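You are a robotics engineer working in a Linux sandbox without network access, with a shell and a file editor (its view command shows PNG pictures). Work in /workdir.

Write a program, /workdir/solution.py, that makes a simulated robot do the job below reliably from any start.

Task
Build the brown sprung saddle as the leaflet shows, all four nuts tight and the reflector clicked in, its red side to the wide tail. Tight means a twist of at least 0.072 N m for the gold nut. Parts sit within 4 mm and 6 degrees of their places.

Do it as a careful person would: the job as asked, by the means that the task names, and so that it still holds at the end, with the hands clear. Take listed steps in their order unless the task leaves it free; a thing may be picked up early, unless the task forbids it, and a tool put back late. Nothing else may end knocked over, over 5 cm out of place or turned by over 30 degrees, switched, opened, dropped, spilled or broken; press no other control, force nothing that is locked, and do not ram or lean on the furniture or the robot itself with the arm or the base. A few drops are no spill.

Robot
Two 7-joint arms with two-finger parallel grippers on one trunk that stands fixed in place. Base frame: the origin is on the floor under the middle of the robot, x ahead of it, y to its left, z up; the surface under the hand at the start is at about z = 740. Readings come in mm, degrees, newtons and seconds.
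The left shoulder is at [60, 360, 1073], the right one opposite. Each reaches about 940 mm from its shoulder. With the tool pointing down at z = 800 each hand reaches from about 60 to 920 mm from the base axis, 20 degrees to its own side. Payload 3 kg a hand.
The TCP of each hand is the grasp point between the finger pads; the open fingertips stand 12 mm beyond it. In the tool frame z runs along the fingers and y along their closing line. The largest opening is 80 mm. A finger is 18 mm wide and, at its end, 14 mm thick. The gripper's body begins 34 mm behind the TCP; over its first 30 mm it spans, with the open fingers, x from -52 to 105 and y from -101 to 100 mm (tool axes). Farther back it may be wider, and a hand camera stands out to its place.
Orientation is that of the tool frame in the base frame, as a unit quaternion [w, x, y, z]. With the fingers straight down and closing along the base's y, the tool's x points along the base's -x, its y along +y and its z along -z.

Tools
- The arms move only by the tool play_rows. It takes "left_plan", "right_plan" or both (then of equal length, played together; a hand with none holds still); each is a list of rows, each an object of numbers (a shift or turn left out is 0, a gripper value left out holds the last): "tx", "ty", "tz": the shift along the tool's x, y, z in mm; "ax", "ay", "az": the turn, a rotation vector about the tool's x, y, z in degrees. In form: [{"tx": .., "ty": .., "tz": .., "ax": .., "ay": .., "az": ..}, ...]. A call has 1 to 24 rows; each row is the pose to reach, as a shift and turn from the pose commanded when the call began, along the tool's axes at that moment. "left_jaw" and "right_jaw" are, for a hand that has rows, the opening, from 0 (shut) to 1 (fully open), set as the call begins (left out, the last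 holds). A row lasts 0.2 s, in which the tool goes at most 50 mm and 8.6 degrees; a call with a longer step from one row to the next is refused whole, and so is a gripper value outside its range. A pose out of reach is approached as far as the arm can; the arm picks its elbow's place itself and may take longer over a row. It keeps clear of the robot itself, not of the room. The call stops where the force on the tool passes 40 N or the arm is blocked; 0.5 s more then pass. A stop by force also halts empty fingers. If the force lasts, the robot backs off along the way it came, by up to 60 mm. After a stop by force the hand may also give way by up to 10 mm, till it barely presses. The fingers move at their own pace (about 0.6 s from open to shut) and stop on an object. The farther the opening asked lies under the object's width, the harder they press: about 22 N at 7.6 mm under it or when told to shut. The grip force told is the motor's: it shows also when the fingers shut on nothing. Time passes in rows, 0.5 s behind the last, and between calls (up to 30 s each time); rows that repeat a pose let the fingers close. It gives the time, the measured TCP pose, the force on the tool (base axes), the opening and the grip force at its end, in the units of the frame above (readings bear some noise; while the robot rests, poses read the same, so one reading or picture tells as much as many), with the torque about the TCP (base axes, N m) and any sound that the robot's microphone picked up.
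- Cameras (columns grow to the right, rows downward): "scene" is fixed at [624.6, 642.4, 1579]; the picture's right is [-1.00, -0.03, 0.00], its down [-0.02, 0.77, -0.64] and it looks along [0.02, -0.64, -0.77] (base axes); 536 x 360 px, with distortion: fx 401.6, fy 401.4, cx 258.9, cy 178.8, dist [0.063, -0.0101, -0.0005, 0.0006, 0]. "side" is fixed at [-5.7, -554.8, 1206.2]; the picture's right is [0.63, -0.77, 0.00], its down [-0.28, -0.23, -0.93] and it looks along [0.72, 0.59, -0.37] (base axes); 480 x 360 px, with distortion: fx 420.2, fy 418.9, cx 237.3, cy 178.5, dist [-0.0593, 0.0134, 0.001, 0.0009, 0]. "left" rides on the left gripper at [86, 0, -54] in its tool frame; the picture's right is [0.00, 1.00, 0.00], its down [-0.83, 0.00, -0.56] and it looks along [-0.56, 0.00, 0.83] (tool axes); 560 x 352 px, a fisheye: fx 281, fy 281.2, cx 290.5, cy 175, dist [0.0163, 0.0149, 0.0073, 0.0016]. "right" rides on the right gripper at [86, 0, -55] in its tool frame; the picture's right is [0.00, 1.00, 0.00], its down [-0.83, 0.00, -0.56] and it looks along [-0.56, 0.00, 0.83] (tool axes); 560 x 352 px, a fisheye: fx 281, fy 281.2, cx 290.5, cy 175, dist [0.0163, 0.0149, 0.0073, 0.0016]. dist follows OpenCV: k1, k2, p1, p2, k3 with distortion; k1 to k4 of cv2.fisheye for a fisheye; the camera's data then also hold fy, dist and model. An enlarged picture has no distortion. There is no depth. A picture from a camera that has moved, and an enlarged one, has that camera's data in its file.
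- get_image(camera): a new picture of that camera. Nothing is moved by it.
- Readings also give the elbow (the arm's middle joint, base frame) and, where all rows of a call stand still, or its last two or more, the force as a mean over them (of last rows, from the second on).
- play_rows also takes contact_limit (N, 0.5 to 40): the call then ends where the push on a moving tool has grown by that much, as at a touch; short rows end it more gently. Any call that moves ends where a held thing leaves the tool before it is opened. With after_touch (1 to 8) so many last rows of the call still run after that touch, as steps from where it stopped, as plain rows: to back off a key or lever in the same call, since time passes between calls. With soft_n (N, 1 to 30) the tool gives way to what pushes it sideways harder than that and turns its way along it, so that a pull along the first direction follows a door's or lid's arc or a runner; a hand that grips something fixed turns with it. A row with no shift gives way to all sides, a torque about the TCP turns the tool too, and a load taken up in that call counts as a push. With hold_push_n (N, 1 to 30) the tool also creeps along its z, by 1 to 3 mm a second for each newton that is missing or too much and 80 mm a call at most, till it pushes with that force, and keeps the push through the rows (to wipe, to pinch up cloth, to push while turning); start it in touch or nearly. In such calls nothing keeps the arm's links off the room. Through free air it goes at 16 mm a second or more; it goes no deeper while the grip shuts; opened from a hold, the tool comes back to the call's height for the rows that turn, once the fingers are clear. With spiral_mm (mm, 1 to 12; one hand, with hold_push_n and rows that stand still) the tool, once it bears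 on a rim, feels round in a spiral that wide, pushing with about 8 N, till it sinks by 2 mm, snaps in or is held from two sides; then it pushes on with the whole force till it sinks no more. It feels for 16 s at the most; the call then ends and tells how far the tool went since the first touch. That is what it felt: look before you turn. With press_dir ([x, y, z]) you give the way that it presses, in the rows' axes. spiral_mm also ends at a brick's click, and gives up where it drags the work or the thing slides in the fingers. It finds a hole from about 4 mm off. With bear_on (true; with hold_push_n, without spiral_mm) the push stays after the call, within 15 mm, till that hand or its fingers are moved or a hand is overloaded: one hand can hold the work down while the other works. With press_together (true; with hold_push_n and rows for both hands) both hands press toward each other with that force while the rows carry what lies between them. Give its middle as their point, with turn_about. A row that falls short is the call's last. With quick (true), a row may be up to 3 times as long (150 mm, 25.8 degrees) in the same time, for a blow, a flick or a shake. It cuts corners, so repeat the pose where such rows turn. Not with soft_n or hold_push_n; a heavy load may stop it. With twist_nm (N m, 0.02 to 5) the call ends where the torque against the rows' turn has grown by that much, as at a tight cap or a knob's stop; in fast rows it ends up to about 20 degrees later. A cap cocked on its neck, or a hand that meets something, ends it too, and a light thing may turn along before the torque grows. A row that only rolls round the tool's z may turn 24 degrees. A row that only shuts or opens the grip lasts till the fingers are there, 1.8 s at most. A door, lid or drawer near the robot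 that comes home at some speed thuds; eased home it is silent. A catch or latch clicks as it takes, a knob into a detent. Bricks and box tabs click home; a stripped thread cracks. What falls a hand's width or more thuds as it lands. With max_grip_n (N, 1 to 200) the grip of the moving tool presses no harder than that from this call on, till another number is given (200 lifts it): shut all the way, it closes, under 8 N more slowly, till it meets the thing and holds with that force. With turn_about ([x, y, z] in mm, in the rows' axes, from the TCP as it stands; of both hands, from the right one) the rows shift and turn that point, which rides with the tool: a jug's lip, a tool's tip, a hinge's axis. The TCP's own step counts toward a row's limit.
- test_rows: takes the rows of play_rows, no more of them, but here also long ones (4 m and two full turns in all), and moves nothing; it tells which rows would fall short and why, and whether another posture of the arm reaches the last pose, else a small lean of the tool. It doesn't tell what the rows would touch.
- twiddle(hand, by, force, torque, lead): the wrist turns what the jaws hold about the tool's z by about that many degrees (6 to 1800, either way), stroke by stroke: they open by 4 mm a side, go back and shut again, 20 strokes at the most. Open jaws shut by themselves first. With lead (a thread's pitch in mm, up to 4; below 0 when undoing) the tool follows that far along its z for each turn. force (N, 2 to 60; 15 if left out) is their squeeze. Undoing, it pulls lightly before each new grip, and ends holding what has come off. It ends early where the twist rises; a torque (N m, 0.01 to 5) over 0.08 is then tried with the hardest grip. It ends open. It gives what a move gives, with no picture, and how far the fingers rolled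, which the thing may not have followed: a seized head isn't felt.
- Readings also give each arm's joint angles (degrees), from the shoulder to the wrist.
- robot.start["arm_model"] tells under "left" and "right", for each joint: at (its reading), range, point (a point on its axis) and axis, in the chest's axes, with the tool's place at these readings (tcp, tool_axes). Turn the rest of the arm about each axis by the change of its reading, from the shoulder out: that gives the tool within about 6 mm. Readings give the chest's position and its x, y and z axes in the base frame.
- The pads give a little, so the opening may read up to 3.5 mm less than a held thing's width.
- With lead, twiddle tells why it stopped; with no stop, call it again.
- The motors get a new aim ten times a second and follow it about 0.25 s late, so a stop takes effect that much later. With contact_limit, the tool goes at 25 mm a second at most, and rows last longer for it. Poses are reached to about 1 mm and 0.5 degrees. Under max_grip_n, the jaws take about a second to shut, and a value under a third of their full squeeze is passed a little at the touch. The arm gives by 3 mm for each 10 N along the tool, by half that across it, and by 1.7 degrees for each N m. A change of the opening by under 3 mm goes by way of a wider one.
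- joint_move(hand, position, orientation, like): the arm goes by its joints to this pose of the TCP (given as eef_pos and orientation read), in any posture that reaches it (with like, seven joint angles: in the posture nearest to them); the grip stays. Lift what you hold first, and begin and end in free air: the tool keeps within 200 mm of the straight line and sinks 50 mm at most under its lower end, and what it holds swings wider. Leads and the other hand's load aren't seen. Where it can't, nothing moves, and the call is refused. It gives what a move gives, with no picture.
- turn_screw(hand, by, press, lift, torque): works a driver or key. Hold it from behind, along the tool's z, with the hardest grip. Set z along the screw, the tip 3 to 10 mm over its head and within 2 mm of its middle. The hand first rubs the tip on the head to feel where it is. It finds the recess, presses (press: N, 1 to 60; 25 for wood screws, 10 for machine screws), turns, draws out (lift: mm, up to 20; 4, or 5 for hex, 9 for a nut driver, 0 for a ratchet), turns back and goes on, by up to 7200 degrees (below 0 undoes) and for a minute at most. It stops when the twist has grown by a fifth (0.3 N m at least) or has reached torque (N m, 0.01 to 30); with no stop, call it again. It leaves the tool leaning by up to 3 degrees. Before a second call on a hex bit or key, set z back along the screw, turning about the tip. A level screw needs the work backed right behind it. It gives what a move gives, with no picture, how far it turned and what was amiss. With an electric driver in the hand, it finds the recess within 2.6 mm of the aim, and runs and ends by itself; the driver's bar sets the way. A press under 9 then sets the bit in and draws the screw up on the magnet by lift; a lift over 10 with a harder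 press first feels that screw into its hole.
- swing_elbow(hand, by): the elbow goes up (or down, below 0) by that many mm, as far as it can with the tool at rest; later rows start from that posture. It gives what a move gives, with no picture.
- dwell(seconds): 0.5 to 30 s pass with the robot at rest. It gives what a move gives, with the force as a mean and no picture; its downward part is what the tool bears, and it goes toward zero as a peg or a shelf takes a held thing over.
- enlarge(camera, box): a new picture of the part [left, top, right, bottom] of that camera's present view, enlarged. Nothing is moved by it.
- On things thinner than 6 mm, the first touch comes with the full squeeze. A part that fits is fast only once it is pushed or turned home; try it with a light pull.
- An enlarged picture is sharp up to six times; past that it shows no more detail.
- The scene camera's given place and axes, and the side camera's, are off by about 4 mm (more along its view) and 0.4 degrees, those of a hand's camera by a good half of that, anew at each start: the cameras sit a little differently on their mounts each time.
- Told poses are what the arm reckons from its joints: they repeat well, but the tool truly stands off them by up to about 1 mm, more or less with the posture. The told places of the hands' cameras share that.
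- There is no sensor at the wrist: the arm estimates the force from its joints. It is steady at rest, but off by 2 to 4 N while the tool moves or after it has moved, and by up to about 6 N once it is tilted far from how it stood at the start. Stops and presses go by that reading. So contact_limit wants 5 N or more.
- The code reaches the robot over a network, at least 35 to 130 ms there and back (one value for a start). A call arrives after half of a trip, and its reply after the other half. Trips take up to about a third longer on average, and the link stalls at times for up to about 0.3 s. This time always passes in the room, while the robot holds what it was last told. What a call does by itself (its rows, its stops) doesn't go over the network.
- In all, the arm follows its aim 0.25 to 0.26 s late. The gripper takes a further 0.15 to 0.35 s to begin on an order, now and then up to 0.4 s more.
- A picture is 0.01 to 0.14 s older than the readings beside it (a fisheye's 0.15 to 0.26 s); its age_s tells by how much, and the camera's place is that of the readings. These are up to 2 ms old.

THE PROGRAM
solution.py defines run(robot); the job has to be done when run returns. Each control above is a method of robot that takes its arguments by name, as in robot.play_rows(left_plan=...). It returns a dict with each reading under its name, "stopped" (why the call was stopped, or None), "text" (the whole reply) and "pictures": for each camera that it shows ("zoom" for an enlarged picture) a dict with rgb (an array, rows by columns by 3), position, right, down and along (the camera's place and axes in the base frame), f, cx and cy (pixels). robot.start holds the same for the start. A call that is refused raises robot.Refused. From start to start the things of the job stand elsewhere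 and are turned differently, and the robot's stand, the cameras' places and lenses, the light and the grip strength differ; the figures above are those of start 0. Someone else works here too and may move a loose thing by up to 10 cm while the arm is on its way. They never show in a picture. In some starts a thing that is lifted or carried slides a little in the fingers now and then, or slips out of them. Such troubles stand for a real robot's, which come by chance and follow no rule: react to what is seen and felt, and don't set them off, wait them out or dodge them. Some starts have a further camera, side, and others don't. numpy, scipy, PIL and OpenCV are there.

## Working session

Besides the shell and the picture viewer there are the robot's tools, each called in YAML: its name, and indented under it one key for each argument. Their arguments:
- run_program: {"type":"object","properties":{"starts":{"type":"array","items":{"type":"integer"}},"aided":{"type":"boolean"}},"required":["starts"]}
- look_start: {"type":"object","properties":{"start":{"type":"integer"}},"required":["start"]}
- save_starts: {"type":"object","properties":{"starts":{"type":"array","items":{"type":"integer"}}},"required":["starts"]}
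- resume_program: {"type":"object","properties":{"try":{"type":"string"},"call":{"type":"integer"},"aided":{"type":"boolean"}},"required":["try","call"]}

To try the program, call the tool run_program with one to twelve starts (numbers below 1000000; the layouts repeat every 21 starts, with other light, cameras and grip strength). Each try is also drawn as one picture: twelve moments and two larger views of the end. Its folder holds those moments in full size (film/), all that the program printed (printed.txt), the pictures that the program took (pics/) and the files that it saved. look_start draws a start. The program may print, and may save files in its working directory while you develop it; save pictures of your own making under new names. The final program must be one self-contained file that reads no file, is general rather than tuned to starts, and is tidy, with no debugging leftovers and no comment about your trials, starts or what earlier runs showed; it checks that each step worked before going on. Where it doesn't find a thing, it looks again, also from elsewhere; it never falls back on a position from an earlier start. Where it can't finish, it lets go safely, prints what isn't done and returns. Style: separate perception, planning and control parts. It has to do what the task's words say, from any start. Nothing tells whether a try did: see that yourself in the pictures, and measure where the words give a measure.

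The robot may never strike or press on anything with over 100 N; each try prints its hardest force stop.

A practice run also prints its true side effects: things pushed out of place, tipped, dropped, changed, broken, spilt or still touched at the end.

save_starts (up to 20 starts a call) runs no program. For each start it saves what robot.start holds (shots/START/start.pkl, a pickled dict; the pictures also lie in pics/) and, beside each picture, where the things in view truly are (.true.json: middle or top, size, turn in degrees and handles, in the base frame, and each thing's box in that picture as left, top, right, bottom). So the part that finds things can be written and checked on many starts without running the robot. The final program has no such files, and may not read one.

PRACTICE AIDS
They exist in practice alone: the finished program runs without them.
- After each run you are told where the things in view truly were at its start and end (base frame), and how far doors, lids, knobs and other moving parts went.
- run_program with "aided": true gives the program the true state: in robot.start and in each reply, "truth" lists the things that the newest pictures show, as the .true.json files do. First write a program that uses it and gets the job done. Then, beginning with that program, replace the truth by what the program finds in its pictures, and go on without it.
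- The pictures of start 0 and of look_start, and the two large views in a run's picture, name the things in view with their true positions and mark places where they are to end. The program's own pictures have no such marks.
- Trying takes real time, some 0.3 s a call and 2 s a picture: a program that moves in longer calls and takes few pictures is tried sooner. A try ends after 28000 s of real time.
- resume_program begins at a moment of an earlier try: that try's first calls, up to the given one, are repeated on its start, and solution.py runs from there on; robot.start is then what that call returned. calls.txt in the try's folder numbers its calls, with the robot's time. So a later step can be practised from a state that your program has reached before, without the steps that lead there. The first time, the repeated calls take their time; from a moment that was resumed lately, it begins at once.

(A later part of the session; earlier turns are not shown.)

```bash
cd /workdir; awk -F'[][ ]' '$2>=105 && $2<=128 || $2>=178 && $2<=200' runs/022_start1/dev.txt | cut -c1-200
```

```text
[108 231s] #47 fit_part/refit 0s large cap [585.9 245.8 757. ] tilt 1 sup 0.61 err [-0.1 -0.2 -1. ] truetilt 0 moved [-0.7 -0.7  0.6]
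[108 231s] #48 spot_parts/inspect 2s 
[108 231s] #49 polished/inspect 2s large cap [585.9 245.8 757. ] tilt 1 sup 0.61 err [-0.1 -0.2 -1. ] truetilt 0 moved [0. 0. 0.]
[108 231s] #50 plan_pick/choose 2s [585.9 245.8 757. ] cost 0.2 left lean 1 turn 0 str 460 griplean 0 skew 0 spare False
[110 239s] #51 fit_part/pick_up 0s large cap [585.6 245.8 756.8] tilt 1 sup 0.67 err [-0.4 -0.2 -1.2] truetilt 0 moved [-0.3  0.  -0.2]
[112 242s]    ease True short [ 0.6  0.4 -0.3] F [0.1, 0.1, 1.9] w 55.1
[113 244s]    jaws 40.0 grip 33.9 F [-0.2, 0.1, 1.9] off [ 0.6  0.4 -0.3]
[115 248s]     reply ['stopped in row 9 (left hand): the held thing left the tool; the commanded pose is now the measured one']  {}
[115 248s] PRINT large cap: it has slipped out of the fingers
[115 248s] #52 plan_pick/likeliest 1s [601.   84.9 763.2] cost 6.4 left lean 17 turn -40 str 481 griplean 7 skew 0 spare False
[115 248s] #53 plan_pick/likeliest 2s [582.5  94.3 758.1] cost 3.9 left lean 7 turn -30 str 486 griplean 7 skew 0 spare False
[119 255s] #54 fit_part/refit 0s large cap [599.9  85.3 762.8] tilt 1 sup 0.65 err [-0.1  0.3 -1.2] truetilt 0 moved [-1.1  0.4 -0.3]
[119 255s] #55 spot_parts/inspect 6s 
[119 255s] #56 polished/inspect 2s large cap [599.9  85.3 762.8] tilt 1 sup 0.65 err [-0.1  0.3 -1.2] truetilt 0 moved [0. 0. 0.]
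[119 255s] #57 plan_pick/choose 2s [599.9  85.3 762.8] cost 1.4 left lean 1 turn -50 str 527 griplean 0 skew 0 spare False
[121 269s] #58 fit_part/pick_up 0s large cap [600.1  84.7 762.9] tilt 0 sup 0.73 err [ 0.1 -0.3 -1.1] truetilt 0 moved [ 0.2 -0.6  0.1]
[123 272s]    ease True short [ 0.2 -0.6  0.3] F [-0.7, -0.4, 0.6] w 54.7
[124 273s]    jaws 40.3 grip 33.7 F [-1.0, -0.1, 0.4] off [ 0.2 -0.2  0.3]
[180 388s] #82 fit_part/refit 0s small cap [ 474.3 -390.7  753.1] tilt 48 sup 0.72 err [1.3 1.3 0.1] truetilt 49 moved [-2.  -1.   9.4]
[180 388s] #83 spot_parts/inspect 1s 
[180 388s] #84 polished/inspect 2s small cap [ 474.2 -390.6  753.4] tilt 48 sup 0.73 err [1.2 1.4 0.4] truetilt 49 moved [ 0. -0.  0.]
[180 388s] #85 plan_pick/choose 1s [ 474.2 -390.6  753.4] cost 4.8 right lean 48 turn 185 str 305 griplean 0 skew 0 spare False
[183 402s] #86 fit_part/pick_up 0s small cap [ 473.4 -388.6  753.3] tilt 49 sup 0.64 err [0.4 3.4 0.3] truetilt 49 moved [-0.8  2.  -0.1]
[184 403s]     reply ['right hand out of reach, approached as far as the arm can: row 1 (row 1: joint 2, 5 at its end (1 is at the shoulder); short by 4.0 mm and 1.0 degrees'] None {'right_jaw': 0.575
[185 404s]     reply ['right hand out of reach, approached as far as the arm can: row 3 (row 3: joint 2, 5 at its end (1 is at the shoulder); short by 6.0 mm and 1.0 degrees'] None {'contact_limit': 1
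[185 404s]    ease False short [ 2.6 -3.3 24.6] F [1.3, -1.4, -1.3] w 46.1
[186 406s]     reply ['right hand out of reach, approached as far as the arm can: row 3 (row 3: joint 2, 5 at its end (1 is at the shoulder); short by 6.0 mm and 1.0 degrees'] None {'contact_limit': 1
[186 406s]    ease False short [ 2.4 -3.3 18.6] F [1.0, -1.0, -0.1] w 46.1
[186 406s] PRINT small cap: the fingers met something on their way down
[187 407s] #87 plan_pick/likeliest 1s [ 474.2 -390.6  753.4] cost 8.5 right lean 48 turn 185 str 305 griplean 0 skew 0 spare False
[188 410s]     reply ["right hand out of reach, approached as far as the arm can: row 4 (row 4: the arm would meet the robot's body; short by 9.0 mm and 0.0 degrees)"] None {}
[189 417s]    UNWOUND [ -8.4 -37.6  -5.6 147.5  -3.8  70.  -11.8] off [-0.4 -0.4 -0.3]
[193 422s] #88 fit_part/refit 0s small cap [ 474.2 -390.8  753.6] tilt 49 sup 0.68 err [1.2 1.2 0.6] truetilt 49 moved [-0.  -0.2  0.1]
[193 422s] #89 spot_parts/inspect 0s 
[193 422s] #90 polished/inspect 1s small cap [ 474.2 -390.7  753.5] tilt 49 sup 0.70 err [1.2 1.3 0.5] truetilt 49 moved [-0.  -0.   0.1]
[193 422s] #91 plan_pick/choose 2s [ 474.2 -390.7  753.5] cost 9.4 right lean 28 turn 3 str 289 griplean 21 skew 0 spare False
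[195 430s] #92 fit_part/pick_up 0s small cap [ 478.  -389.1  754.3] tilt 48 sup 0.53 err [5.  2.9 1.3] truetilt 49 moved [3.8 1.6 0.7]
[197 433s]    ease True short [ 0.5  0.6 -0.3] F [0.5, -0.7, -0.3] w 46.1
[198 435s]    jaws 32.5 grip 33.9 F [0.8, -0.8, -0.2] off [ 0.5  0.5 -0.3]
```

run_program:
  starts: [4,17,12,13,14,16,18,21,24,26,31,40]
  aided: true

```text
start 4: the program ran to its end; ended at 1578 s after 841 calls; force stops 0; side effects: none; picture: runs/023_start4/film.png
truly, at the start (base frame, mm): wide coil spring middle [541.0, 59.0, 775.0], turned 101.0 degrees; large spring cap middle [569.0, 142.0, 758.0], turned -89.0 degrees; wide coil spring middle [574.0, 256.0, 775.0], turned -138.0 degrees; large spring cap middle [649.0, 121.0, 758.0], turned -73.0 degrees; slim coil spring middle [783.0, -407.0, 775.0], turned 178.0 degrees; small spring cap middle [505.0, -46.0, 746.0], turned 104.0 degrees; slim coil spring middle [632.0, -444.0, 775.0], turned 105.0 degrees; small spring cap middle [547.0, -325.0, 758.0], turned 141.0 degrees; rail frame middle [765.0, 145.0, 770.0], turned -90.0 degrees; gold nut middle [700.0, -290.0, 768.0], turned -90.0 degrees; gold nut middle [700.0, -345.0, 768.0], turned -73.0 degrees; gold nut middle [752.0, -290.0, 768.0], turned -56.0 degrees; gold nut middle [752.0, -345.0, 768.0], turned -39.0 degrees; tail reflector middle [867.0, -399.0, 760.0], turned -9.0 degrees; brown saddle middle [690.0, -100.0, 825.0], turned -90.0 degrees
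truly, at the end (base frame, mm): wide coil spring middle [632.0, -42.0, 853.0], turned 102.0 degrees; large spring cap middle [632.0, -42.0, 877.0], turned -93.0 degrees; wide coil spring middle [626.0, -151.0, 853.0], turned -142.0 degrees; large spring cap middle [626.0, -152.0, 877.0], turned -76.0 degrees; slim coil spring middle [748.0, -71.0, 853.0], turned 170.0 degrees; small spring cap middle [749.0, -71.0, 877.0], turned 101.0 degrees; slim coil spring middle [745.0, -137.0, 853.0], turned 72.0 degrees; small spring cap middle [745.0, -137.0, 877.0], turned 138.0 degrees; rail frame middle [686.0, -100.0, 892.0], turned -93.0 degrees; gold nut middle [749.0, -71.0, 893.0], turned -75.0 degrees; gold nut middle [633.0, -42.0, 893.0], turned -3.0 degrees; gold nut middle [627.0, -152.0, 893.0], turned -95.0 degrees; gold nut middle [746.0, -137.0, 893.0], turned -127.0 degrees; tail reflector middle [582.0, -95.0, 850.0], turned -93.0 degrees
[806] reflector: it is not to be seen where it was
[841] The saddle is built.
calls 841 time 1577.7

start 17: the program ran to its end; ended at 1617 s after 850 calls; force stops 0; side effects: none; picture: runs/023_start17/film.png
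truly, at the start (base frame, mm): wide coil spring middle [577.0, 129.0, 775.0], turned 124.0 degrees; large spring cap middle [646.0, 137.0, 760.0], turned -176.0 degrees; wide coil spring middle [594.0, 235.0, 775.0], turned -141.0 degrees; large spring cap middle [503.0, 53.0, 746.0], turned -84.0 degrees; slim coil spring middle [893.0, -392.0, 757.0], turned 92.0 degrees; small spring cap middle [515.0, -359.0, 748.0], turned 23.0 degrees; slim coil spring middle [605.0, -253.0, 775.0], turned -36.0 degrees; small spring cap middle [510.0, -201.0, 746.0], turned -106.0 degrees; rail frame middle [765.0, 145.0, 770.0], turned -90.0 degrees; gold nut middle [700.0, -290.0, 768.0], turned -90.0 degrees; gold nut middle [700.0, -345.0, 768.0], turned -73.0 degrees; gold nut middle [752.0, -290.0, 768.0], turned -56.0 degrees; gold nut middle [752.0, -345.0, 768.0], turned -39.0 degrees; tail reflector middle [866.0, -309.0, 760.0], turned -76.0 degrees; brown saddle middle [690.0, -100.0, 825.0], turned -90.0 degrees; saddle work board middle [690.0, -100.0, 777.0], turned -90.0 degrees
truly, at the end (base frame, mm): wide coil spring middle [634.0, -43.0, 853.0], turned 118.0 degrees; large spring cap middle [630.0, -151.0, 877.0], turned 176.0 degrees; wide coil spring middle [629.0, -151.0, 853.0], turned -148.0 degrees; large spring cap middle [634.0, -42.0, 877.0], turned -85.0 degrees; slim coil spring middle [748.0, -134.0, 853.0], turned 38.0 degrees; small spring cap middle [751.0, -68.0, 877.0], turned 21.0 degrees; slim coil spring middle [750.0, -69.0, 853.0], turned -36.0 degrees; small spring cap middle [748.0, -134.0, 877.0], turned -110.0 degrees; rail frame middle [690.0, -99.0, 892.0], turned -92.0 degrees; gold nut middle [749.0, -135.0, 893.0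], turned -163.0 degrees; gold nut middle [630.0, -151.0, 893.0], turned -100.0 degrees; gold nut middle [634.0, -42.0, 893.0], turned -2.0 degrees; gold nut middle [751.0, -69.0, 893.0], turned -10.0 degrees; tail reflector middle [584.0, -94.0, 850.0], turned -93.0 degrees
[50] wide spring: it is not to be seen where it was
[263] nut: it has slipped out of the fingers
[274] nut: it has slipped out of the fingers
[850] The saddle is built.
calls 850 time 1617.0

start 12: the program ran to its end; ended at 1582 s after 823 calls; force stops 1, the hardest at 40 N; side effects: none; picture: runs/023_start12/film.png
truly, at the start (base frame, mm): wide coil spring middle [409.0, 300.0, 769.0], turned 1.0 degrees; large spring cap middle [414.0, 159.0, 749.0], turned -9.0 degrees; wide coil spring middle [572.0, 354.0, 775.0], turned -151.0 degrees; large spring cap middle [516.0, 222.0, 758.0], turned 19.0 degrees; slim coil spring middle [413.0, -52.0, 763.0], turned 70.0 degrees; small spring cap middle [407.0, -282.0, 746.0], turned 34.0 degrees; slim coil spring middle [474.0, -286.0, 775.0], turned -134.0 degrees; small spring cap middle [552.0, -195.0, 761.0], turned -171.0 degrees; rail frame middle [665.0, 245.0, 770.0], turned -90.0 degrees; gold nut middle [600.0, -190.0, 768.0], turned -90.0 degrees; gold nut middle [600.0, -245.0, 768.0], turned -73.0 degrees; gold nut middle [652.0, -190.0, 768.0], turned -56.0 degrees; gold nut middle [652.0, -245.0, 768.0], turned -39.0 degrees; tail reflector middle [737.0, -280.0, 772.0], turned -104.0 degrees; brown saddle middle [590.0, 0.0, 825.0], turned -90.0 degrees
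truly, at the end (base frame, mm): wide coil spring middle [529.0, 57.0, 853.0], turned -2.0 degrees; large spring cap middle [528.0, 57.0, 877.0], turned -10.0 degrees; wide coil spring middle [530.0, -52.0, 853.0], turned -145.0 degrees; large spring cap middle [530.0, -52.0, 877.0], turned 9.0 degrees; slim coil spring middle [647.0, -28.0, 853.0], turned 109.0 degrees; small spring cap middle [647.0, -29.0, 877.0], turned 26.0 degrees; slim coil spring middle [646.0, 38.0, 853.0], turned -133.0 degrees; small spring cap middle [646.0, 37.0, 877.0], turned -173.0 degrees; rail frame middle [586.0, 3.0, 892.0], turned -89.0 degrees; gold nut middle [528.0, 57.0, 893.0], turned -14.0 degrees; gold nut middle [647.0, 37.0, 893.0], turned -121.0 degrees; gold nut middle [648.0, -29.0, 893.0], turned -4.0 degrees; gold nut middle [530.0, -53.0, 893.0], turned 5.0 degrees; tail reflector middle [481.0, 1.0, 850.0], turned -89.0 degrees
[86] wide spring: it does not go down onto its seat
[87] wide spring: it has slipped out of the fingers
[823] The saddle is built.
calls 823 time 1582.0

start 13: the program ran to its end; ended at 1531 s after 859 calls; force stops 0; side effects: none; picture: runs/023_start13/film.png
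truly, at the start (base frame, mm): wide coil spring middle [535.0, 212.0, 775.0], turned -146.0 degrees; large spring cap middle [600.0, 235.0, 764.0], turned -90.0 degrees; wide coil spring middle [499.0, 349.0, 775.0], turned -146.0 degrees; large spring cap middle [576.0, 296.0, 758.0], turned -169.0 degrees; slim coil spring middle [664.0, -283.0, 775.0], turned -136.0 degrees; small spring cap middle [452.0, -216.0, 746.0], turned 103.0 degrees; slim coil spring middle [460.0, 85.0, 763.0], turned 130.0 degrees; small spring cap middle [591.0, -288.0, 758.0], turned -74.0 degrees; rail frame middle [715.0, 295.0, 770.0], turned -90.0 degrees; gold nut middle [650.0, -140.0, 768.0], turned -90.0 degrees; gold nut middle [650.0, -195.0, 768.0], turned -73.0 degrees; gold nut middle [702.0, -140.0, 768.0], turned -56.0 degrees; gold nut middle [702.0, -195.0, 768.0], turned -39.0 degrees; tail reflector middle [487.0, -111.0, 772.0], turned 63.0 degrees; brown saddle middle [640.0, 50.0, 825.0], turned -90.0 degrees; saddle work board middle [640.0, 50.0, 777.0], turned -90.0 degrees
truly, at the end (base frame, mm): wide coil spring middle [581.0, 108.0, 853.0], turned -134.0 degrees; large spring cap middle [581.0, 108.0, 877.0], turned -89.0 degrees; wide coil spring middle [578.0, -1.0, 853.0], turned -151.0 degrees; large spring cap middle [579.0, -2.0, 877.0], turned -172.0 degrees; slim coil spring middle [698.0, 82.0, 853.0], turned -137.0 degrees; small spring cap middle [698.0, 83.0, 877.0], turned 100.0 degrees; slim coil spring middle [697.0, 18.0, 853.0], turned 163.0 degrees; small spring cap middle [697.0, 18.0, 877.0], turned -74.0 degrees; rail frame middle [638.0, 52.0, 892.0], turned -91.0 degrees; gold nut middle [699.0, 83.0, 893.0], turned 174.0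 degrees; gold nut middle [698.0, 17.0, 893.0], turned 14.0 degrees; gold nut middle [579.0, -2.0, 893.0], turned -30.0 degrees; gold nut middle [582.0, 108.0, 893.0], turned -18.0 degrees; tail reflector middle [532.0, 54.0, 850.0], turned -91.0 degrees
[219] nut: the fingers did not close on it as they should
[859] The saddle is built.
calls 859 time 1530.5

start 14: the program ran to its end; ended at 1561 s after 862 calls; force stops 0; side effects: none; picture: runs/023_start14/film.png
truly, at the start (base frame, mm): wide coil spring middle [564.0, 274.0, 775.0], turned 38.0 degrees; large spring cap middle [650.0, 235.0, 764.0], turned -90.0 degrees; wide coil spring middle [564.0, 345.0, 775.0], turned 6.0 degrees; large spring cap middle [651.0, 341.0, 758.0], turned 151.0 degrees; slim coil spring middle [655.0, -268.0, 775.0], turned 163.0 degrees; small spring cap middle [740.0, -268.0, 758.0], turned -136.0 degrees; slim coil spring middle [576.0, -130.0, 775.0], turned 68.0 degrees; small spring cap middle [522.0, -286.0, 753.0], turned -127.0 degrees; rail frame middle [765.0, 295.0, 770.0], turned -90.0 degrees; gold nut middle [700.0, -140.0, 768.0], turned -90.0 degrees; gold nut middle [700.0, -195.0, 768.0], turned -73.0 degrees; gold nut middle [752.0, -140.0, 768.0], turned -56.0 degrees; gold nut middle [752.0, -195.0, 768.0], turned -39.0 degrees; tail reflector middle [832.0, -241.0, 772.0], turned -42.0 degrees; brown saddle middle [690.0, 50.0, 825.0], turned -90.0 degrees; saddle work board middle [690.0, 50.0, 777.0], turned -90.0 degrees
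truly, at the end (base frame, mm): wide coil spring middle [633.0, 105.0, 853.0], turned 37.0 degrees; large spring cap middle [631.0, -4.0, 877.0], turned -91.0 degrees; wide coil spring middle [631.0, -4.0, 853.0], turned 0.0 degrees; large spring cap middle [634.0, 105.0, 877.0], turned 150.0 degrees; slim coil spring middle [750.0, 15.0, 853.0], turned 133.0 degrees; small spring cap middle [751.0, 81.0, 877.0], turned -137.0 degrees; slim coil spring middle [750.0, 80.0, 853.0], turned 73.0 degrees; small spring cap middle [749.0, 15.0, 877.0], turned -139.0 degrees; rail frame middle [690.0, 49.0, 892.0], turned -91.0 degrees; gold nut middle [751.0, 80.0, 893.0], turned -137.0 degrees; gold nut middle [634.0, 105.0, 893.0], turned -32.0 degrees; gold nut middle [631.0, -5.0, 893.0], turned -53.0 degrees; gold nut middle [750.0, 14.0, 893.0], turned -34.0 degrees; tail reflector middle [585.0, 51.0, 850.0], turned -91.0 degrees
[862] The saddle is built.
calls 862 time 1561.0

start 16: the program ran to its end; ended at 1519 s after 798 calls; force stops 0; side effects: none; picture: runs/023_start16/film.png
truly, at the start (base frame, mm): wide coil spring middle [469.0, 129.0, 775.0], turned 92.0 degrees; large spring cap middle [485.0, 57.0, 758.0], turned -99.0 degrees; wide coil spring middle [353.0, 166.0, 768.0], turned 174.0 degrees; large spring cap middle [429.0, 251.0, 758.0], turned -145.0 degrees; slim coil spring middle [643.0, -399.0, 775.0], turned 173.0 degrees; small spring cap middle [404.0, -325.0, 758.0], turned -35.0 degrees; slim coil spring middle [548.0, -420.0, 775.0], turned -31.0 degrees; small spring cap middle [425.0, -446.0, 758.0], turned 133.0 degrees; rail frame middle [615.0, 145.0, 770.0], turned -90.0 degrees; gold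 nut middle [550.0, -290.0, 768.0], turned -90.0 degrees; gold nut middle [550.0, -345.0, 768.0], turned -73.0 degrees; gold nut middle [602.0, -290.0, 768.0], turned -56.0 degrees; gold nut middle [602.0, -345.0, 768.0], turned -39.0 degrees; tail reflector middle [720.0, -340.0, 760.0], turned 120.0 degrees; brown saddle middle [540.0, -100.0, 825.0], turned -90.0 degrees; saddle work board middle [540.0, -100.0, 777.0], turned -90.0 degrees
truly, at the end (base frame, mm): wide coil spring middle [481.0, -44.0, 853.0], turned 91.0 degrees; large spring cap middle [481.0, -43.0, 877.0], turned -100.0 degrees; wide coil spring middle [479.0, -152.0, 853.0], turned 170.0 degrees; large spring cap middle [479.0, -152.0, 877.0], turned -147.0 degrees; slim coil spring middle [597.0, -133.0, 853.0], turned -174.0 degrees; small spring cap middle [598.0, -68.0, 877.0], turned -36.0 degrees; slim coil spring middle [598.0, -68.0, 853.0], turned -29.0 degrees; small spring cap middle [597.0, -133.0, 877.0], turned 132.0 degrees; rail frame middle [537.0, -99.0, 892.0], turned -91.0 degrees; gold nut middle [597.0, -134.0, 893.0], turned -171.0 degrees; gold nut middle [482.0, -43.0, 893.0], turned -31.0 degrees; gold nut middle [599.0, -68.0, 893.0], turned -85.0 degrees; gold nut middle [479.0, -153.0, 893.0], turned -51.0 degrees; tail reflector middle [432.0, -97.0, 850.0], turned -91.0 degrees
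[798] The saddle is built.
calls 798 time 1519.2

start 18: the program ran to its end; ended at 1456 s after 794 calls; force stops 0; side effects: none; picture: runs/023_start18/film.png
truly, at the start (base frame, mm): wide coil spring middle [459.0, 234.0, 775.0], turned -107.0 degrees; large spring cap middle [550.0, 235.0, 764.0], turned -90.0 degrees; wide coil spring middle [485.0, 381.0, 775.0], turned -73.0 degrees; large spring cap middle [406.0, 377.0, 746.0], turned -60.0 degrees; slim coil spring middle [460.0, -104.0, 775.0], turned -156.0 degrees; small spring cap middle [701.0, -107.0, 758.0], turned -74.0 degrees; slim coil spring middle [478.0, -284.0, 775.0], turned -163.0 degrees; small spring cap middle [643.0, -285.0, 758.0], turned -161.0 degrees; rail frame middle [665.0, 295.0, 770.0], turned -90.0 degrees; gold nut middle [600.0, -140.0, 768.0], turned -90.0 degrees; gold nut middle [600.0, -195.0, 768.0], turned -73.0 degrees; gold nut middle [652.0, -140.0, 768.0], turned -56.0 degrees; gold nut middle [652.0, -195.0, 768.0], turned -39.0 degrees; tail reflector middle [414.0, -91.0, 760.0], turned -97.0 degrees; brown saddle middle [590.0, 50.0, 825.0], turned -90.0 degrees; saddle work board middle [590.0, 50.0, 777.0], turned -90.0 degrees
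truly, at the end (base frame, mm): wide coil spring middle [532.0, -3.0, 853.0], turned -108.0 degrees; large spring cap middle [532.0, -4.0, 877.0], turned -90.0 degrees; wide coil spring middle [533.0, 105.0, 853.0], turned -77.0 degrees; large spring cap middle [534.0, 106.0, 877.0], turned -63.0 degrees; slim coil spring middle [651.0, 82.0, 853.0], turned -157.0 degrees; small spring cap middle [650.0, 16.0, 877.0], turned -75.0 degrees; slim coil spring middle [650.0, 16.0, 853.0], turned -135.0 degrees; small spring cap middle [651.0, 82.0, 877.0], turned -167.0 degrees; rail frame middle [590.0, 50.0, 892.0], turned -91.0 degrees; gold nut middle [651.0, 82.0, 893.0], turned -156.0 degrees; gold nut middle [651.0, 16.0, 893.0], turned 2.0 degrees; gold nut middle [534.0, 106.0, 893.0], turned -37.0 degrees; gold nut middle [532.0, -4.0, 893.0], turned 16.0 degrees; tail reflector middle [485.0, 51.0, 850.0], turned -91.0 degrees
[794] The saddle is built.
calls 794 time 1455.5

start 21: the program ran to its end; ended at 3212 s after 1364 calls; force stops 0; side effects: none; picture: runs/023_start21/film.png
truly, at the start (base frame, mm): wide coil spring middle [593.0, 236.0, 775.0], turned -177.0 degrees; large spring cap middle [641.0, 168.0, 761.0], turned -73.0 degrees; wide coil spring middle [557.0, 320.0, 775.0], turned -168.0 degrees; large spring cap middle [625.0, 298.0, 758.0], turned 167.0 degrees; slim coil spring middle [633.0, -316.0, 775.0], turned 6.0 degrees; small spring cap middle [862.0, -226.0, 749.0], turned -54.0 degrees; slim coil spring middle [629.0, -222.0, 775.0], turned 28.0 degrees; small spring cap middle [551.0, -338.0, 758.0], turned 81.0 degrees; rail frame middle [765.0, 245.0, 770.0], turned -90.0 degrees; gold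 nut middle [700.0, -190.0, 768.0], turned -90.0 degrees; gold nut middle [700.0, -245.0, 768.0], turned -73.0 degrees; gold nut middle [752.0, -190.0, 768.0], turned -56.0 degrees; gold nut middle [752.0, -245.0, 768.0], turned -39.0 degrees; tail reflector middle [808.0, -170.0, 772.0], turned -119.0 degrees; brown saddle middle [690.0, 0.0, 825.0], turned -90.0 degrees; saddle work board middle [690.0, 0.0, 777.0], turned -90.0 degrees
truly, at the end (base frame, mm): wide coil spring middle [628.0, 55.0, 853.0], turned 176.0 degrees; large spring cap middle [616.0, -55.0, 877.0], turned -80.0 degrees; wide coil spring middle [616.0, -54.0, 853.0], turned -174.0 degrees; large spring cap middle [627.0, 54.0, 877.0], turned 162.0 degrees; slim coil spring middle [741.0, 21.0, 853.0], turned 0.0 degrees; small spring cap middle [735.0, -45.0, 877.0], turned -59.0 degrees; slim coil spring middle [735.0, -44.0, 853.0], turned 37.0 degrees; small spring cap middle [741.0, 20.0, 877.0], turned 76.0 degrees; rail frame middle [678.0, -6.0, 892.0], turned -95.0 degrees; gold nut middle [742.0, 21.0, 893.0], turned -36.0 degrees; gold nut middle [627.0, 55.0, 893.0], turned -6.0 degrees; gold nut middle [735.0, -45.0, 893.0], turned -39.0 degrees; gold nut middle [616.0, -55.0, 893.0], turned -78.0 degrees; tail reflector middle [774.0, -193.0, 761.0], turned -165.0 degrees; brown saddle middle [681.0, -6.0, 825.0], turned -96.0 degrees; saddle work board middle [678.0, -6.0, 777.0], turned -92.0 degrees
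[748] nut: the fingers did not close on it as they should
[1026] reflector: none is to be found where a hand can take it
[1163] reflector: none is to be found where a hand can take it
[1278] reflector: none is to be found where a hand can take it
[1364] reflector: none is to be found where a hand can take it
 try: _run(Spy(robot))
         ~~~~^^^^^^^^^^^^
  File "solution.py", line 2032, in run
    while steps and builder.install(*steps[0]):
                    ~~~~~~~~~~~~~~~^^^^^^^^^^^
  File "solution.py", line 2160, in install
    return _install(self,kind,seat)
  File "solution.py", line 1770, in install
    print(f"{kind.name}: {trouble}")
    ~~~~~^^^^^^^^^^^^^^^^^^^^^^^^^^^
  File "solution.py", line 2087, in print
    if DEV['troubles']>MAXTROUBLE and sys._getframe(1).f_code.co_name=='install': raise RuntimeError('too many troubles')
                                                                                  ^^^^^^^^^^^^^^^^^^^^^^^^^^^^^^^^^^^^^^^
RuntimeError: too many troubles

calls 1364 time 3212.0

start 24: the program ran to its end; ended at 1964 s after 977 calls; force stops 0; side effects: none; picture: runs/023_start24/film.png
truly, at the start (base frame, mm): wide coil spring middle [596.0, 111.0, 775.0], turned 96.0 degrees; large spring cap middle [566.0, 276.0, 758.0], turned 77.0 degrees; wide coil spring middle [508.0, 180.0, 763.0], turned -161.0 degrees; large spring cap middle [650.0, 260.0, 758.0], turned -74.0 degrees; slim coil spring middle [567.0, -283.0, 775.0], turned 2.0 degrees; small spring cap middle [649.0, -218.0, 760.0], turned -103.0 degrees; slim coil spring middle [545.0, -337.0, 775.0], turned 149.0 degrees; small spring cap middle [808.0, -238.0, 762.0], turned -62.0 degrees; rail frame middle [765.0, 195.0,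 770.0], turned -90.0 degrees; gold nut middle [700.0, -240.0, 768.0], turned -90.0 degrees; gold nut middle [700.0, -295.0, 768.0], turned -73.0 degrees; gold nut middle [752.0, -240.0, 768.0], turned -56.0 degrees; gold nut middle [752.0, -295.0, 768.0], turned -39.0 degrees; tail reflector middle [757.0, -377.0, 772.0], turned 131.0 degrees; brown saddle middle [690.0, -50.0, 825.0], turned -90.0 degrees; saddle work board middle [690.0, -50.0, 777.0], turned -90.0 degrees
truly, at the end (base frame, mm): wide coil spring middle [632.0, 8.0, 853.0], turned 97.0 degrees; large spring cap middle [632.0, 8.0, 877.0], turned 73.0 degrees; wide coil spring middle [626.0, -101.0, 853.0], turned -165.0 degrees; large spring cap middle [627.0, -101.0, 877.0], turned -75.0 degrees; slim coil spring middle [748.0, -21.0, 853.0], turned -4.0 degrees; small spring cap middle [746.0, -86.0, 877.0], turned -103.0 degrees; slim coil spring middle [745.0, -86.0, 853.0], turned 159.0 degrees; small spring cap middle [748.0, -20.0, 877.0], turned -70.0 degrees; rail frame middle [686.0, -50.0, 892.0], turned -93.0 degrees; gold nut middle [632.0, 8.0, 893.0], turned -57.0 degrees; gold nut middle [749.0, -20.0, 893.0], turned -124.0 degrees; gold nut middle [626.0, -102.0, 893.0], turned -27.0 degrees; gold nut middle [745.0, -86.0, 893.0], turned 46.0 degrees; tail reflector middle [582.0, -44.0, 850.0], turned -94.0 degrees
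[338] nut: it has slipped out of the fingers
[852] reflector: it has slipped out of the fingers
[942] reflector: it is not to be seen where it was
[977] The saddle is built.
calls 977 time 1963.6

start 26: the program ran to its end; ended at 1532 s after 853 calls; force stops 0; side effects: none; picture: runs/023_start26/film.png
truly, at the start (base frame, mm): wide coil spring middle [522.0, 407.0, 775.0], turned 151.0 degrees; large spring cap middle [410.0, 386.0, 758.0], turned -55.0 degrees; wide coil spring middle [480.0, 209.0, 775.0], turned -21.0 degrees; large spring cap middle [500.0, 310.0, 764.0], turned -90.0 degrees; slim coil spring middle [493.0, -292.0, 775.0], turned 36.0 degrees; small spring cap middle [358.0, 95.0, 746.0], turned -160.0 degrees; slim coil spring middle [490.0, -100.0, 775.0], turned 163.0 degrees; small spring cap middle [618.0, -254.0, 758.0], turned 105.0 degrees; rail frame middle [615.0, 295.0, 770.0], turned -90.0 degrees; gold nut middle [550.0, -140.0, 768.0], turned -90.0 degrees; gold nut middle [550.0, -195.0, 768.0], turned -73.0 degrees; gold nut middle [602.0, -140.0, 768.0], turned -56.0 degrees; gold nut middle [602.0, -195.0, 768.0], turned -39.0 degrees; tail reflector middle [410.0, -130.0, 772.0], turned 15.0 degrees; brown saddle middle [540.0, 50.0, 825.0], turned -90.0 degrees; saddle work board middle [540.0, 50.0, 777.0], turned -90.0 degrees
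truly, at the end (base frame, mm): wide coil spring middle [479.0, 108.0, 853.0], turned 147.0 degrees; large spring cap middle [476.0, -2.0, 877.0], turned -58.0 degrees; wide coil spring middle [475.0, -2.0, 853.0], turned -16.0 degrees; large spring cap middle [479.0, 108.0, 877.0], turned -94.0 degrees; slim coil spring middle [596.0, 82.0, 853.0], turned 31.0 degrees; small spring cap middle [594.0, 17.0, 877.0], turned -173.0 degrees; slim coil spring middle [594.0, 16.0, 853.0], turned 157.0 degrees; small spring cap middle [596.0, 83.0, 877.0], turned 105.0 degrees; rail frame middle [534.0, 51.0, 892.0], turned -91.0 degrees; gold nut middle [597.0, 82.0, 893.0], turned 168.0 degrees; gold nut middle [594.0, 16.0, 893.0], turned -5.0 degrees; gold nut middle [476.0, -2.0, 893.0], turned 7.0 degrees; gold nut middle [479.0, 108.0, 893.0], turned -10.0 degrees; tail reflector middle [429.0, 55.0, 850.0], turned -92.0 degrees
[219] nut: the fingers did not close on it as they should
[853] The saddle is built.
calls 853 time 1532.5

start 31: the program ran to its end; ended at 1563 s after 816 calls; force stops 0; side effects: none; picture: runs/023_start31/film.png
truly, at the start (base frame, mm): wide coil spring middle [602.0, 167.0, 775.0], turned -10.0 degrees; large spring cap middle [874.0, 87.0, 746.0], turned -85.0 degrees; wide coil spring middle [503.0, 168.0, 768.0], turned 121.0 degrees; large spring cap middle [514.0, 321.0, 749.0], turned -85.0 degrees; slim coil spring middle [630.0, -208.0, 775.0], turned -40.0 degrees; small spring cap middle [634.0, -346.0, 758.0], turned 152.0 degrees; slim coil spring middle [513.0, -248.0, 763.0], turned -164.0 degrees; small spring cap middle [862.0, -303.0, 749.0], turned 169.0 degrees; rail frame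 middle [765.0, 245.0, 770.0], turned -90.0 degrees; gold nut middle [700.0, -190.0, 768.0], turned -90.0 degrees; gold nut middle [700.0, -245.0, 768.0], turned -73.0 degrees; gold nut middle [752.0, -190.0, 768.0], turned -56.0 degrees; gold nut middle [752.0, -245.0, 768.0], turned -39.0 degrees; tail reflector middle [696.0, -340.0, 772.0], turned -141.0 degrees; brown saddle middle [690.0, 0.0, 825.0], turned -90.0 degrees; saddle work board middle [690.0, 0.0, 777.0], turned -90.0 degrees
truly, at the end (base frame, mm): wide coil spring middle [632.0, 59.0, 853.0], turned 3.0 degrees; large spring cap middle [627.0, -51.0, 877.0], turned -86.0 degrees; wide coil spring middle [627.0, -50.0, 853.0], turned 118.0 degrees; large spring cap middle [633.0, 59.0, 877.0], turned -88.0 degrees; slim coil spring middle [746.0, -35.0, 853.0], turned -46.0 degrees; small spring cap middle [751.0, 31.0, 877.0], turned 149.0 degrees; slim coil spring middle [750.0, 30.0, 853.0], turned -163.0 degrees; small spring cap middle [746.0, -35.0, 877.0], turned 142.0 degrees; rail frame middle [687.0, 1.0, 892.0], turned -93.0 degrees; gold nut middle [633.0, 58.0, 893.0], turned -72.0 degrees; gold nut middle [750.0, 30.0, 893.0], turned -95.0 degrees; gold nut middle [746.0, -36.0, 893.0], turned -10.0 degrees; gold nut middle [627.0, -51.0, 893.0], turned -19.0 degrees; tail reflector middle [582.0, 6.0, 850.0], turned -93.0 degrees
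[816] The saddle is built.
calls 816 time 1562.8

start 40: the program ran to its end; ended at 1599 s after 856 calls; force stops 0; side effects: none; picture: runs/023_start40/film.png
truly, at the start (base frame, mm): wide coil spring middle [413.0, 298.0, 775.0], turned -56.0 degrees; large spring cap middle [500.0, 285.0, 764.0], turned -90.0 degrees; wide coil spring middle [496.0, 358.0, 775.0], turned 58.0 degrees; large spring cap middle [419.0, 438.0, 758.0], turned 60.0 degrees; slim coil spring middle [540.0, -233.0, 775.0], turned -5.0 degrees; small spring cap middle [449.0, -241.0, 758.0], turned 91.0 degrees; slim coil spring middle [727.0, -24.0, 763.0], turned 92.0 degrees; small spring cap middle [498.0, -51.0, 758.0], turned -127.0 degrees; rail frame middle [615.0, 345.0, 770.0], turned -90.0 degrees; gold nut middle [550.0, -90.0, 768.0], turned -90.0 degrees; gold nut middle [550.0, -145.0, 768.0], turned -73.0 degrees; gold nut middle [602.0, -90.0, 768.0], turned -56.0 degrees; gold nut middle [602.0, -145.0, 768.0], turned -39.0 degrees; tail reflector middle [685.0, -193.0, 772.0], turned 93.0 degrees; brown saddle middle [540.0, 100.0, 825.0], turned -90.0 degrees; saddle work board middle [540.0, 100.0, 777.0], turned -90.0 degrees
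truly, at the end (base frame, mm): wide coil spring middle [475.0, 49.0, 853.0], turned -64.0 degrees; large spring cap middle [485.0, 160.0, 877.0], turned -94.0 degrees; wide coil spring middle [484.0, 159.0, 853.0], turned 55.0 degrees; large spring cap middle [476.0, 50.0, 877.0], turned 56.0 degrees; slim coil spring middle [601.0, 128.0, 853.0], turned -7.0 degrees; small spring cap middle [602.0, 128.0, 877.0], turned 86.0 degrees; slim coil spring middle [595.0, 63.0, 853.0], turned 61.0 degrees; small spring cap middle [595.0, 63.0, 877.0], turned -131.0 degrees; rail frame middle [537.0, 100.0, 892.0], turned -94.0 degrees; gold nut middle [485.0, 160.0, 893.0], turned -65.0 degrees; gold nut middle [601.0, 128.0, 893.0], turned -58.0 degrees; gold nut middle [595.0, 62.0, 893.0], turned -67.0 degrees; gold nut middle [476.0, 50.0, 893.0], turned -63.0 degrees; tail reflector middle [433.0, 109.0, 850.0], turned -96.0 degrees
[856] The saddle is built.
calls 856 time 1598.5
```

```bash
cd /workdir; f=runs/023_start21/dev.txt; grep -n "reflector" $f | head -12 | cut -c1-190; grep -n "=====" $f | cut -c1-80; grep -n "fit_saddle\|plan_drag\|reply" $f | grep -v "torque grew" | cut -c1-210 | head -60
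```

```text
23:        reflector [960.8 441.3 758.7] tilt 2 sup 0.30 err [152.8 611.3 -13.3] truetilt 0 dyaw -47
24:        reflector [911.6 429.  767.7] tilt 11 sup 0.27 err [103.6 599.   -4.3] truetilt 0 dyaw -54
25:        reflector [875.1 435.1 765.3] tilt 21 sup 0.47 err [ 67.1 605.1  -6.7] truetilt 0 dyaw -91
26:        reflector [ 807.6 -170.2  770.1] tilt 2 sup 0.52 err [-0.4 -0.2 -1.9] truetilt 0 dyaw -2
27:        reflector [562.2 -52.1 767.3] tilt 1 sup 0.27 err [-245.8  117.9   -4.7] truetilt 0 dyaw -123
28:        reflector [ 801.7 -201.1  767.3] tilt 9 sup 0.29 err [ -6.3 -31.1  -4.7] truetilt 0 dyaw -143
52:        reflector [554.1 335.8 757.7] tilt 92 sup 0.33 err [-253.9  505.8  -14.3] truetilt 0 dyaw 163
54:[48 108s] #21 polished/inspect 1s reflector [554.1 335.8 757.7] tilt 92 sup 0.33 err [-253.9  505.8  -14.3] truetilt 0 dyaw 163 moved [0. 0. 0.]
69:        reflector [835.4 443.9 758.6] tilt 10 sup 0.38 err [ 27.4 613.9 -13.4] truetilt 0 dyaw -63
70:        reflector [ 806.1 -172.4  771.8] tilt 5 sup 0.34 err [-1.9 -2.4 -0.2] truetilt 0 dyaw 3
136:        reflector [716.2 199.8 761.1] tilt 90 sup 0.25 err [-91.8 369.8 -10.9] truetilt 0 dyaw 34
194:        reflector [734.7  99.3 770.2] tilt 89 sup 0.32 err [-73.3 269.3  -1.8] truetilt 0 dyaw -111
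29:[23 28s] ========= wide spring [-60.  55.  23.]
46:[44 101s] ========= wide spring [-60. -55.  23.]
85:[86 213s] ========= slim spring [58. 33. 23.]
101:[108 259s] ========= slim spring [ 58. -33.  23.]
117:[128 297s] ========= large cap [-60.  55.  47.]
132:[149 340s] ========= large cap [-60. -55.  47.]
148:[169 376s] ========= small cap [58. 33. 47.]
163:[190 418s] ========= small cap [ 58. -33.  47.]
190:[225 484s] ========= rail frame [-1.  0. 56.]
207:[246 528s] ========= nut [-60.  55.  63.]
337:[450 866s] ========= nut [-60. -55.  63.]
426:[583 1095s] ========= nut [58. 33. 63.]
526:[738 1364s] ========= nut [ 58. -33.  63.]
652:[926 1655s] ========= reflector [-108.    0.   20.]
5:[23 28s] #4 fit_saddle/<genexpr> 5s moved [-0.   0.1 -0.6] 0.5 sup 0.48 n 1330 err [-0.5 -0.1 -0.6] yaw 0.3/0.0
6:[23 28s] #5 fit_saddle/<genexpr> 6s moved [-0.   0.1 -0.6] 0.5 sup 0.48 n 1330 err [-0.5 -0.1 -0.6] yaw 0.3/0.0
43:[38 87s] #15 fit_saddle/line_up 2s moved [1.3 1.  0.8] -0.2 sup 0.51 n 622 err [0.7 0.9 0.2] yaw 0.2/0.0
82:[80 199s] #30 fit_saddle/line_up 2s moved [ 0.  -0.2 -0.4] -0.1 sup 0.50 n 486 err [ 0.8  0.8 -0.2] yaw 0.1/0.0
98:[101 241s] #40 fit_saddle/line_up 2s moved [-1.1 -2.1 -0.6] 0.2 sup 0.36 n 473 err [-0.3 -1.3 -0.8] yaw 0.3/0.0
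114:[122 285s] #49 fit_saddle/line_up 2s moved [-0.2  0.8  0.2] -0.4 sup 0.43 n 311 err [-0.5 -0.5 -0.6] yaw -0.1/0.0
129:[143 328s] #59 fit_saddle/line_up 2s moved [1.2 1.3 0.6] 0.2 sup 0.64 n 169 err [0.7 0.8 0. ] yaw 0.1/0.0
144:[163 365s] #68 fit_saddle/line_up 1s moved [-0.9 -1.1 -0.2] 0.0 sup 0.71 n 73 err [-0.2 -0.3 -0.2] yaw 0.2/0.0
145:[165 372s]     reply ["stopped in row 9 (left hand): the force on the tool changed by as much as was asked; the commanded pose now lies on the row's line, as far along as th"]  {'contact_limit': 12}
160:[184 408s] #78 fit_saddle/line_up 1s moved [-0.2 -0.3 -0.4] -0.0 sup 0.68 n 72 err [-0.4 -0.6 -0.6] yaw 0.1/0.0
173:[202 446s]     reply ['right hand out of reach, approached as far as the arm can: row 2 (row 2: joint 6 at its end (1 is at the shoulder); short by 4.0 mm and 0.0 degrees)'] None {'contact_limit': 12}
175:[203 447s]     reply ['right hand out of reach, approached as far as the arm can: row 2 (row 2: joint 6 at its end (1 is at the shoulder); short by 3.0 mm and 0.0 degrees)'] None {'contact_limit': 12}
187:[219 472s] #93 fit_saddle/line_up 2s moved [-0.2 -0.1  0. ] -0.0 sup 0.63 n 72 err [-0.7 -0.7 -0.6] yaw 0.1/0.0
204:[240 516s] #103 fit_saddle/line_up 3s moved [1.5 1.6 0.2] -0.0 sup 0.79 n 344 err [ 0.8  0.9 -0.4] yaw 0.1/0.0
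226:[261 556s] #118 fit_saddle/line_up 2s moved [-1.1 -0.7 -0.1] 0.2 sup 0.83 n 50 err [-0.3  0.2 -0.5] yaw 0.3/0.0
227:[263 561s]     reply ["stopped in row 6 (right hand): the force on the tool changed by as much as was asked; the commanded pose now lies on the row's line, as far along as t"]  {'contact_limit': 8}
355:[464 888s] #157 fit_saddle/line_up 1s moved [-2.2 -2.6  0.7] -2.5 sup 0.70 n 64 err [-0.1 -0.7  0.2] yaw -2.2/-2.0
356:[466 893s]     reply ["stopped in row 6 (right hand): the force on the tool changed by as much as was asked; the commanded pose now lies on the row's line, as far along as t"]  {'contact_limit': 8}
442:[597 1117s] #183 fit_saddle/line_up 2s moved [ 0.1  0.  -0.8] 0.0 sup 0.69 n 52 err [-0.2 -0.8 -0.5] yaw -2.2/-2.0
443:[599 1125s]     reply ["stopped in row 10 (right hand): the force on the tool changed by as much as was asked; the commanded pose now lies on the row's line, as far along as "]  {'contact_limit': 8}
553:[763 1404s] #217 fit_saddle/line_up 1s moved [ 0.1 -0.6  0.1] -0.1 sup 0.81 n 52 err [ 0.3 -0.7 -0.5] yaw -2.3/-2.0
554:[765 1409s]     reply ["stopped in row 6 (right hand): the force on the tool changed by as much as was asked; the commanded pose now lies on the row's line, as far along as t"]  {'contact_limit': 8}
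686:[940 1731s] #264 plan_drag/drag 1s right lean 23 turn 122 str 590 open 0 hooked False slopes [ -8.5 -21.1] by [30.  0.  0.] cost 14.0
700:[950 1766s] #276 plan_drag/drag 1s right lean 3 turn -17 str 641 open 0 hooked False slopes [-2.5 -1. ] by [26. 15.  0.] cost 6.7
714:[959 1805s] #288 plan_drag/drag 0s NONE
735:[967 1847s] #307 plan_drag/drag 1s right lean 23 turn 117 str 679 open 0 hooked False slopes [-10.5 -20.7] by [-15. -26.   0.] cost 6.0
801:[1044 2105s] #363 plan_drag/drag 1s right lean 23 turn 124 str 658 open 0 hooked False slopes [ 12.8 -18.9] by [-26. -15.   0.] cost 3.0
821:[1063 2171s] #381 plan_drag/drag 2s right lean 29 turn 127 str 610 open 0 hooked False slopes [28.7  1.9] by [15. 26.  0.] cost 6.0
857:[1111 2334s] #410 plan_drag/drag 3s right lean 34 turn 123 str 669 open 0 hooked False slopes [-25.5 -21. ] by [ -0. -30.   0.] cost 2.6
867:[1121 2366s] #418 plan_drag/drag 2s right lean 7 turn 138 str 648 open 0 hooked False slopes [3.1 5.9] by [26. 15.  0.] cost 1.8
877:[1130 2403s] #426 plan_drag/drag 2s right lean 26 turn 97 str 662 open 0 hooked False slopes [-26.    1.1] by [15. 26.  0.] cost 4.1
888:[1139 2444s] #434 plan_drag/drag 2s right lean 26 turn 160 str 681 open 0 hooked False slopes [ 13.6 -21.9] by [-15. -26.   0.] cost 1.8
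899:[1149 2485s] #443 plan_drag/drag 3s right lean 25 turn 149 str 684 open 0 hooked False slopes [ 19.9 -14.4] by [-52. -30.   0.] cost 3.4
910:[1158 2524s] #452 plan_drag/drag 2s right lean 27 turn 119 str 651 open 80.0 hooked False slopes [ 17.3 -19.5] by [-15.  26.   0.] cost 1.6
958:[1224 2748s] #488 plan_drag/drag 2s right lean 27 turn 83 str 627 open 0 hooked False slopes [-23.9  12.8] by [30.  0.  0.] cost 5.0
969:[1233 2781s] #497 plan_drag/drag 3s right lean 36 turn 114 str 683 open 80.0 hooked False slopes [-20.6 -28.2] by [-30. -52.   0.] cost 2.8
```

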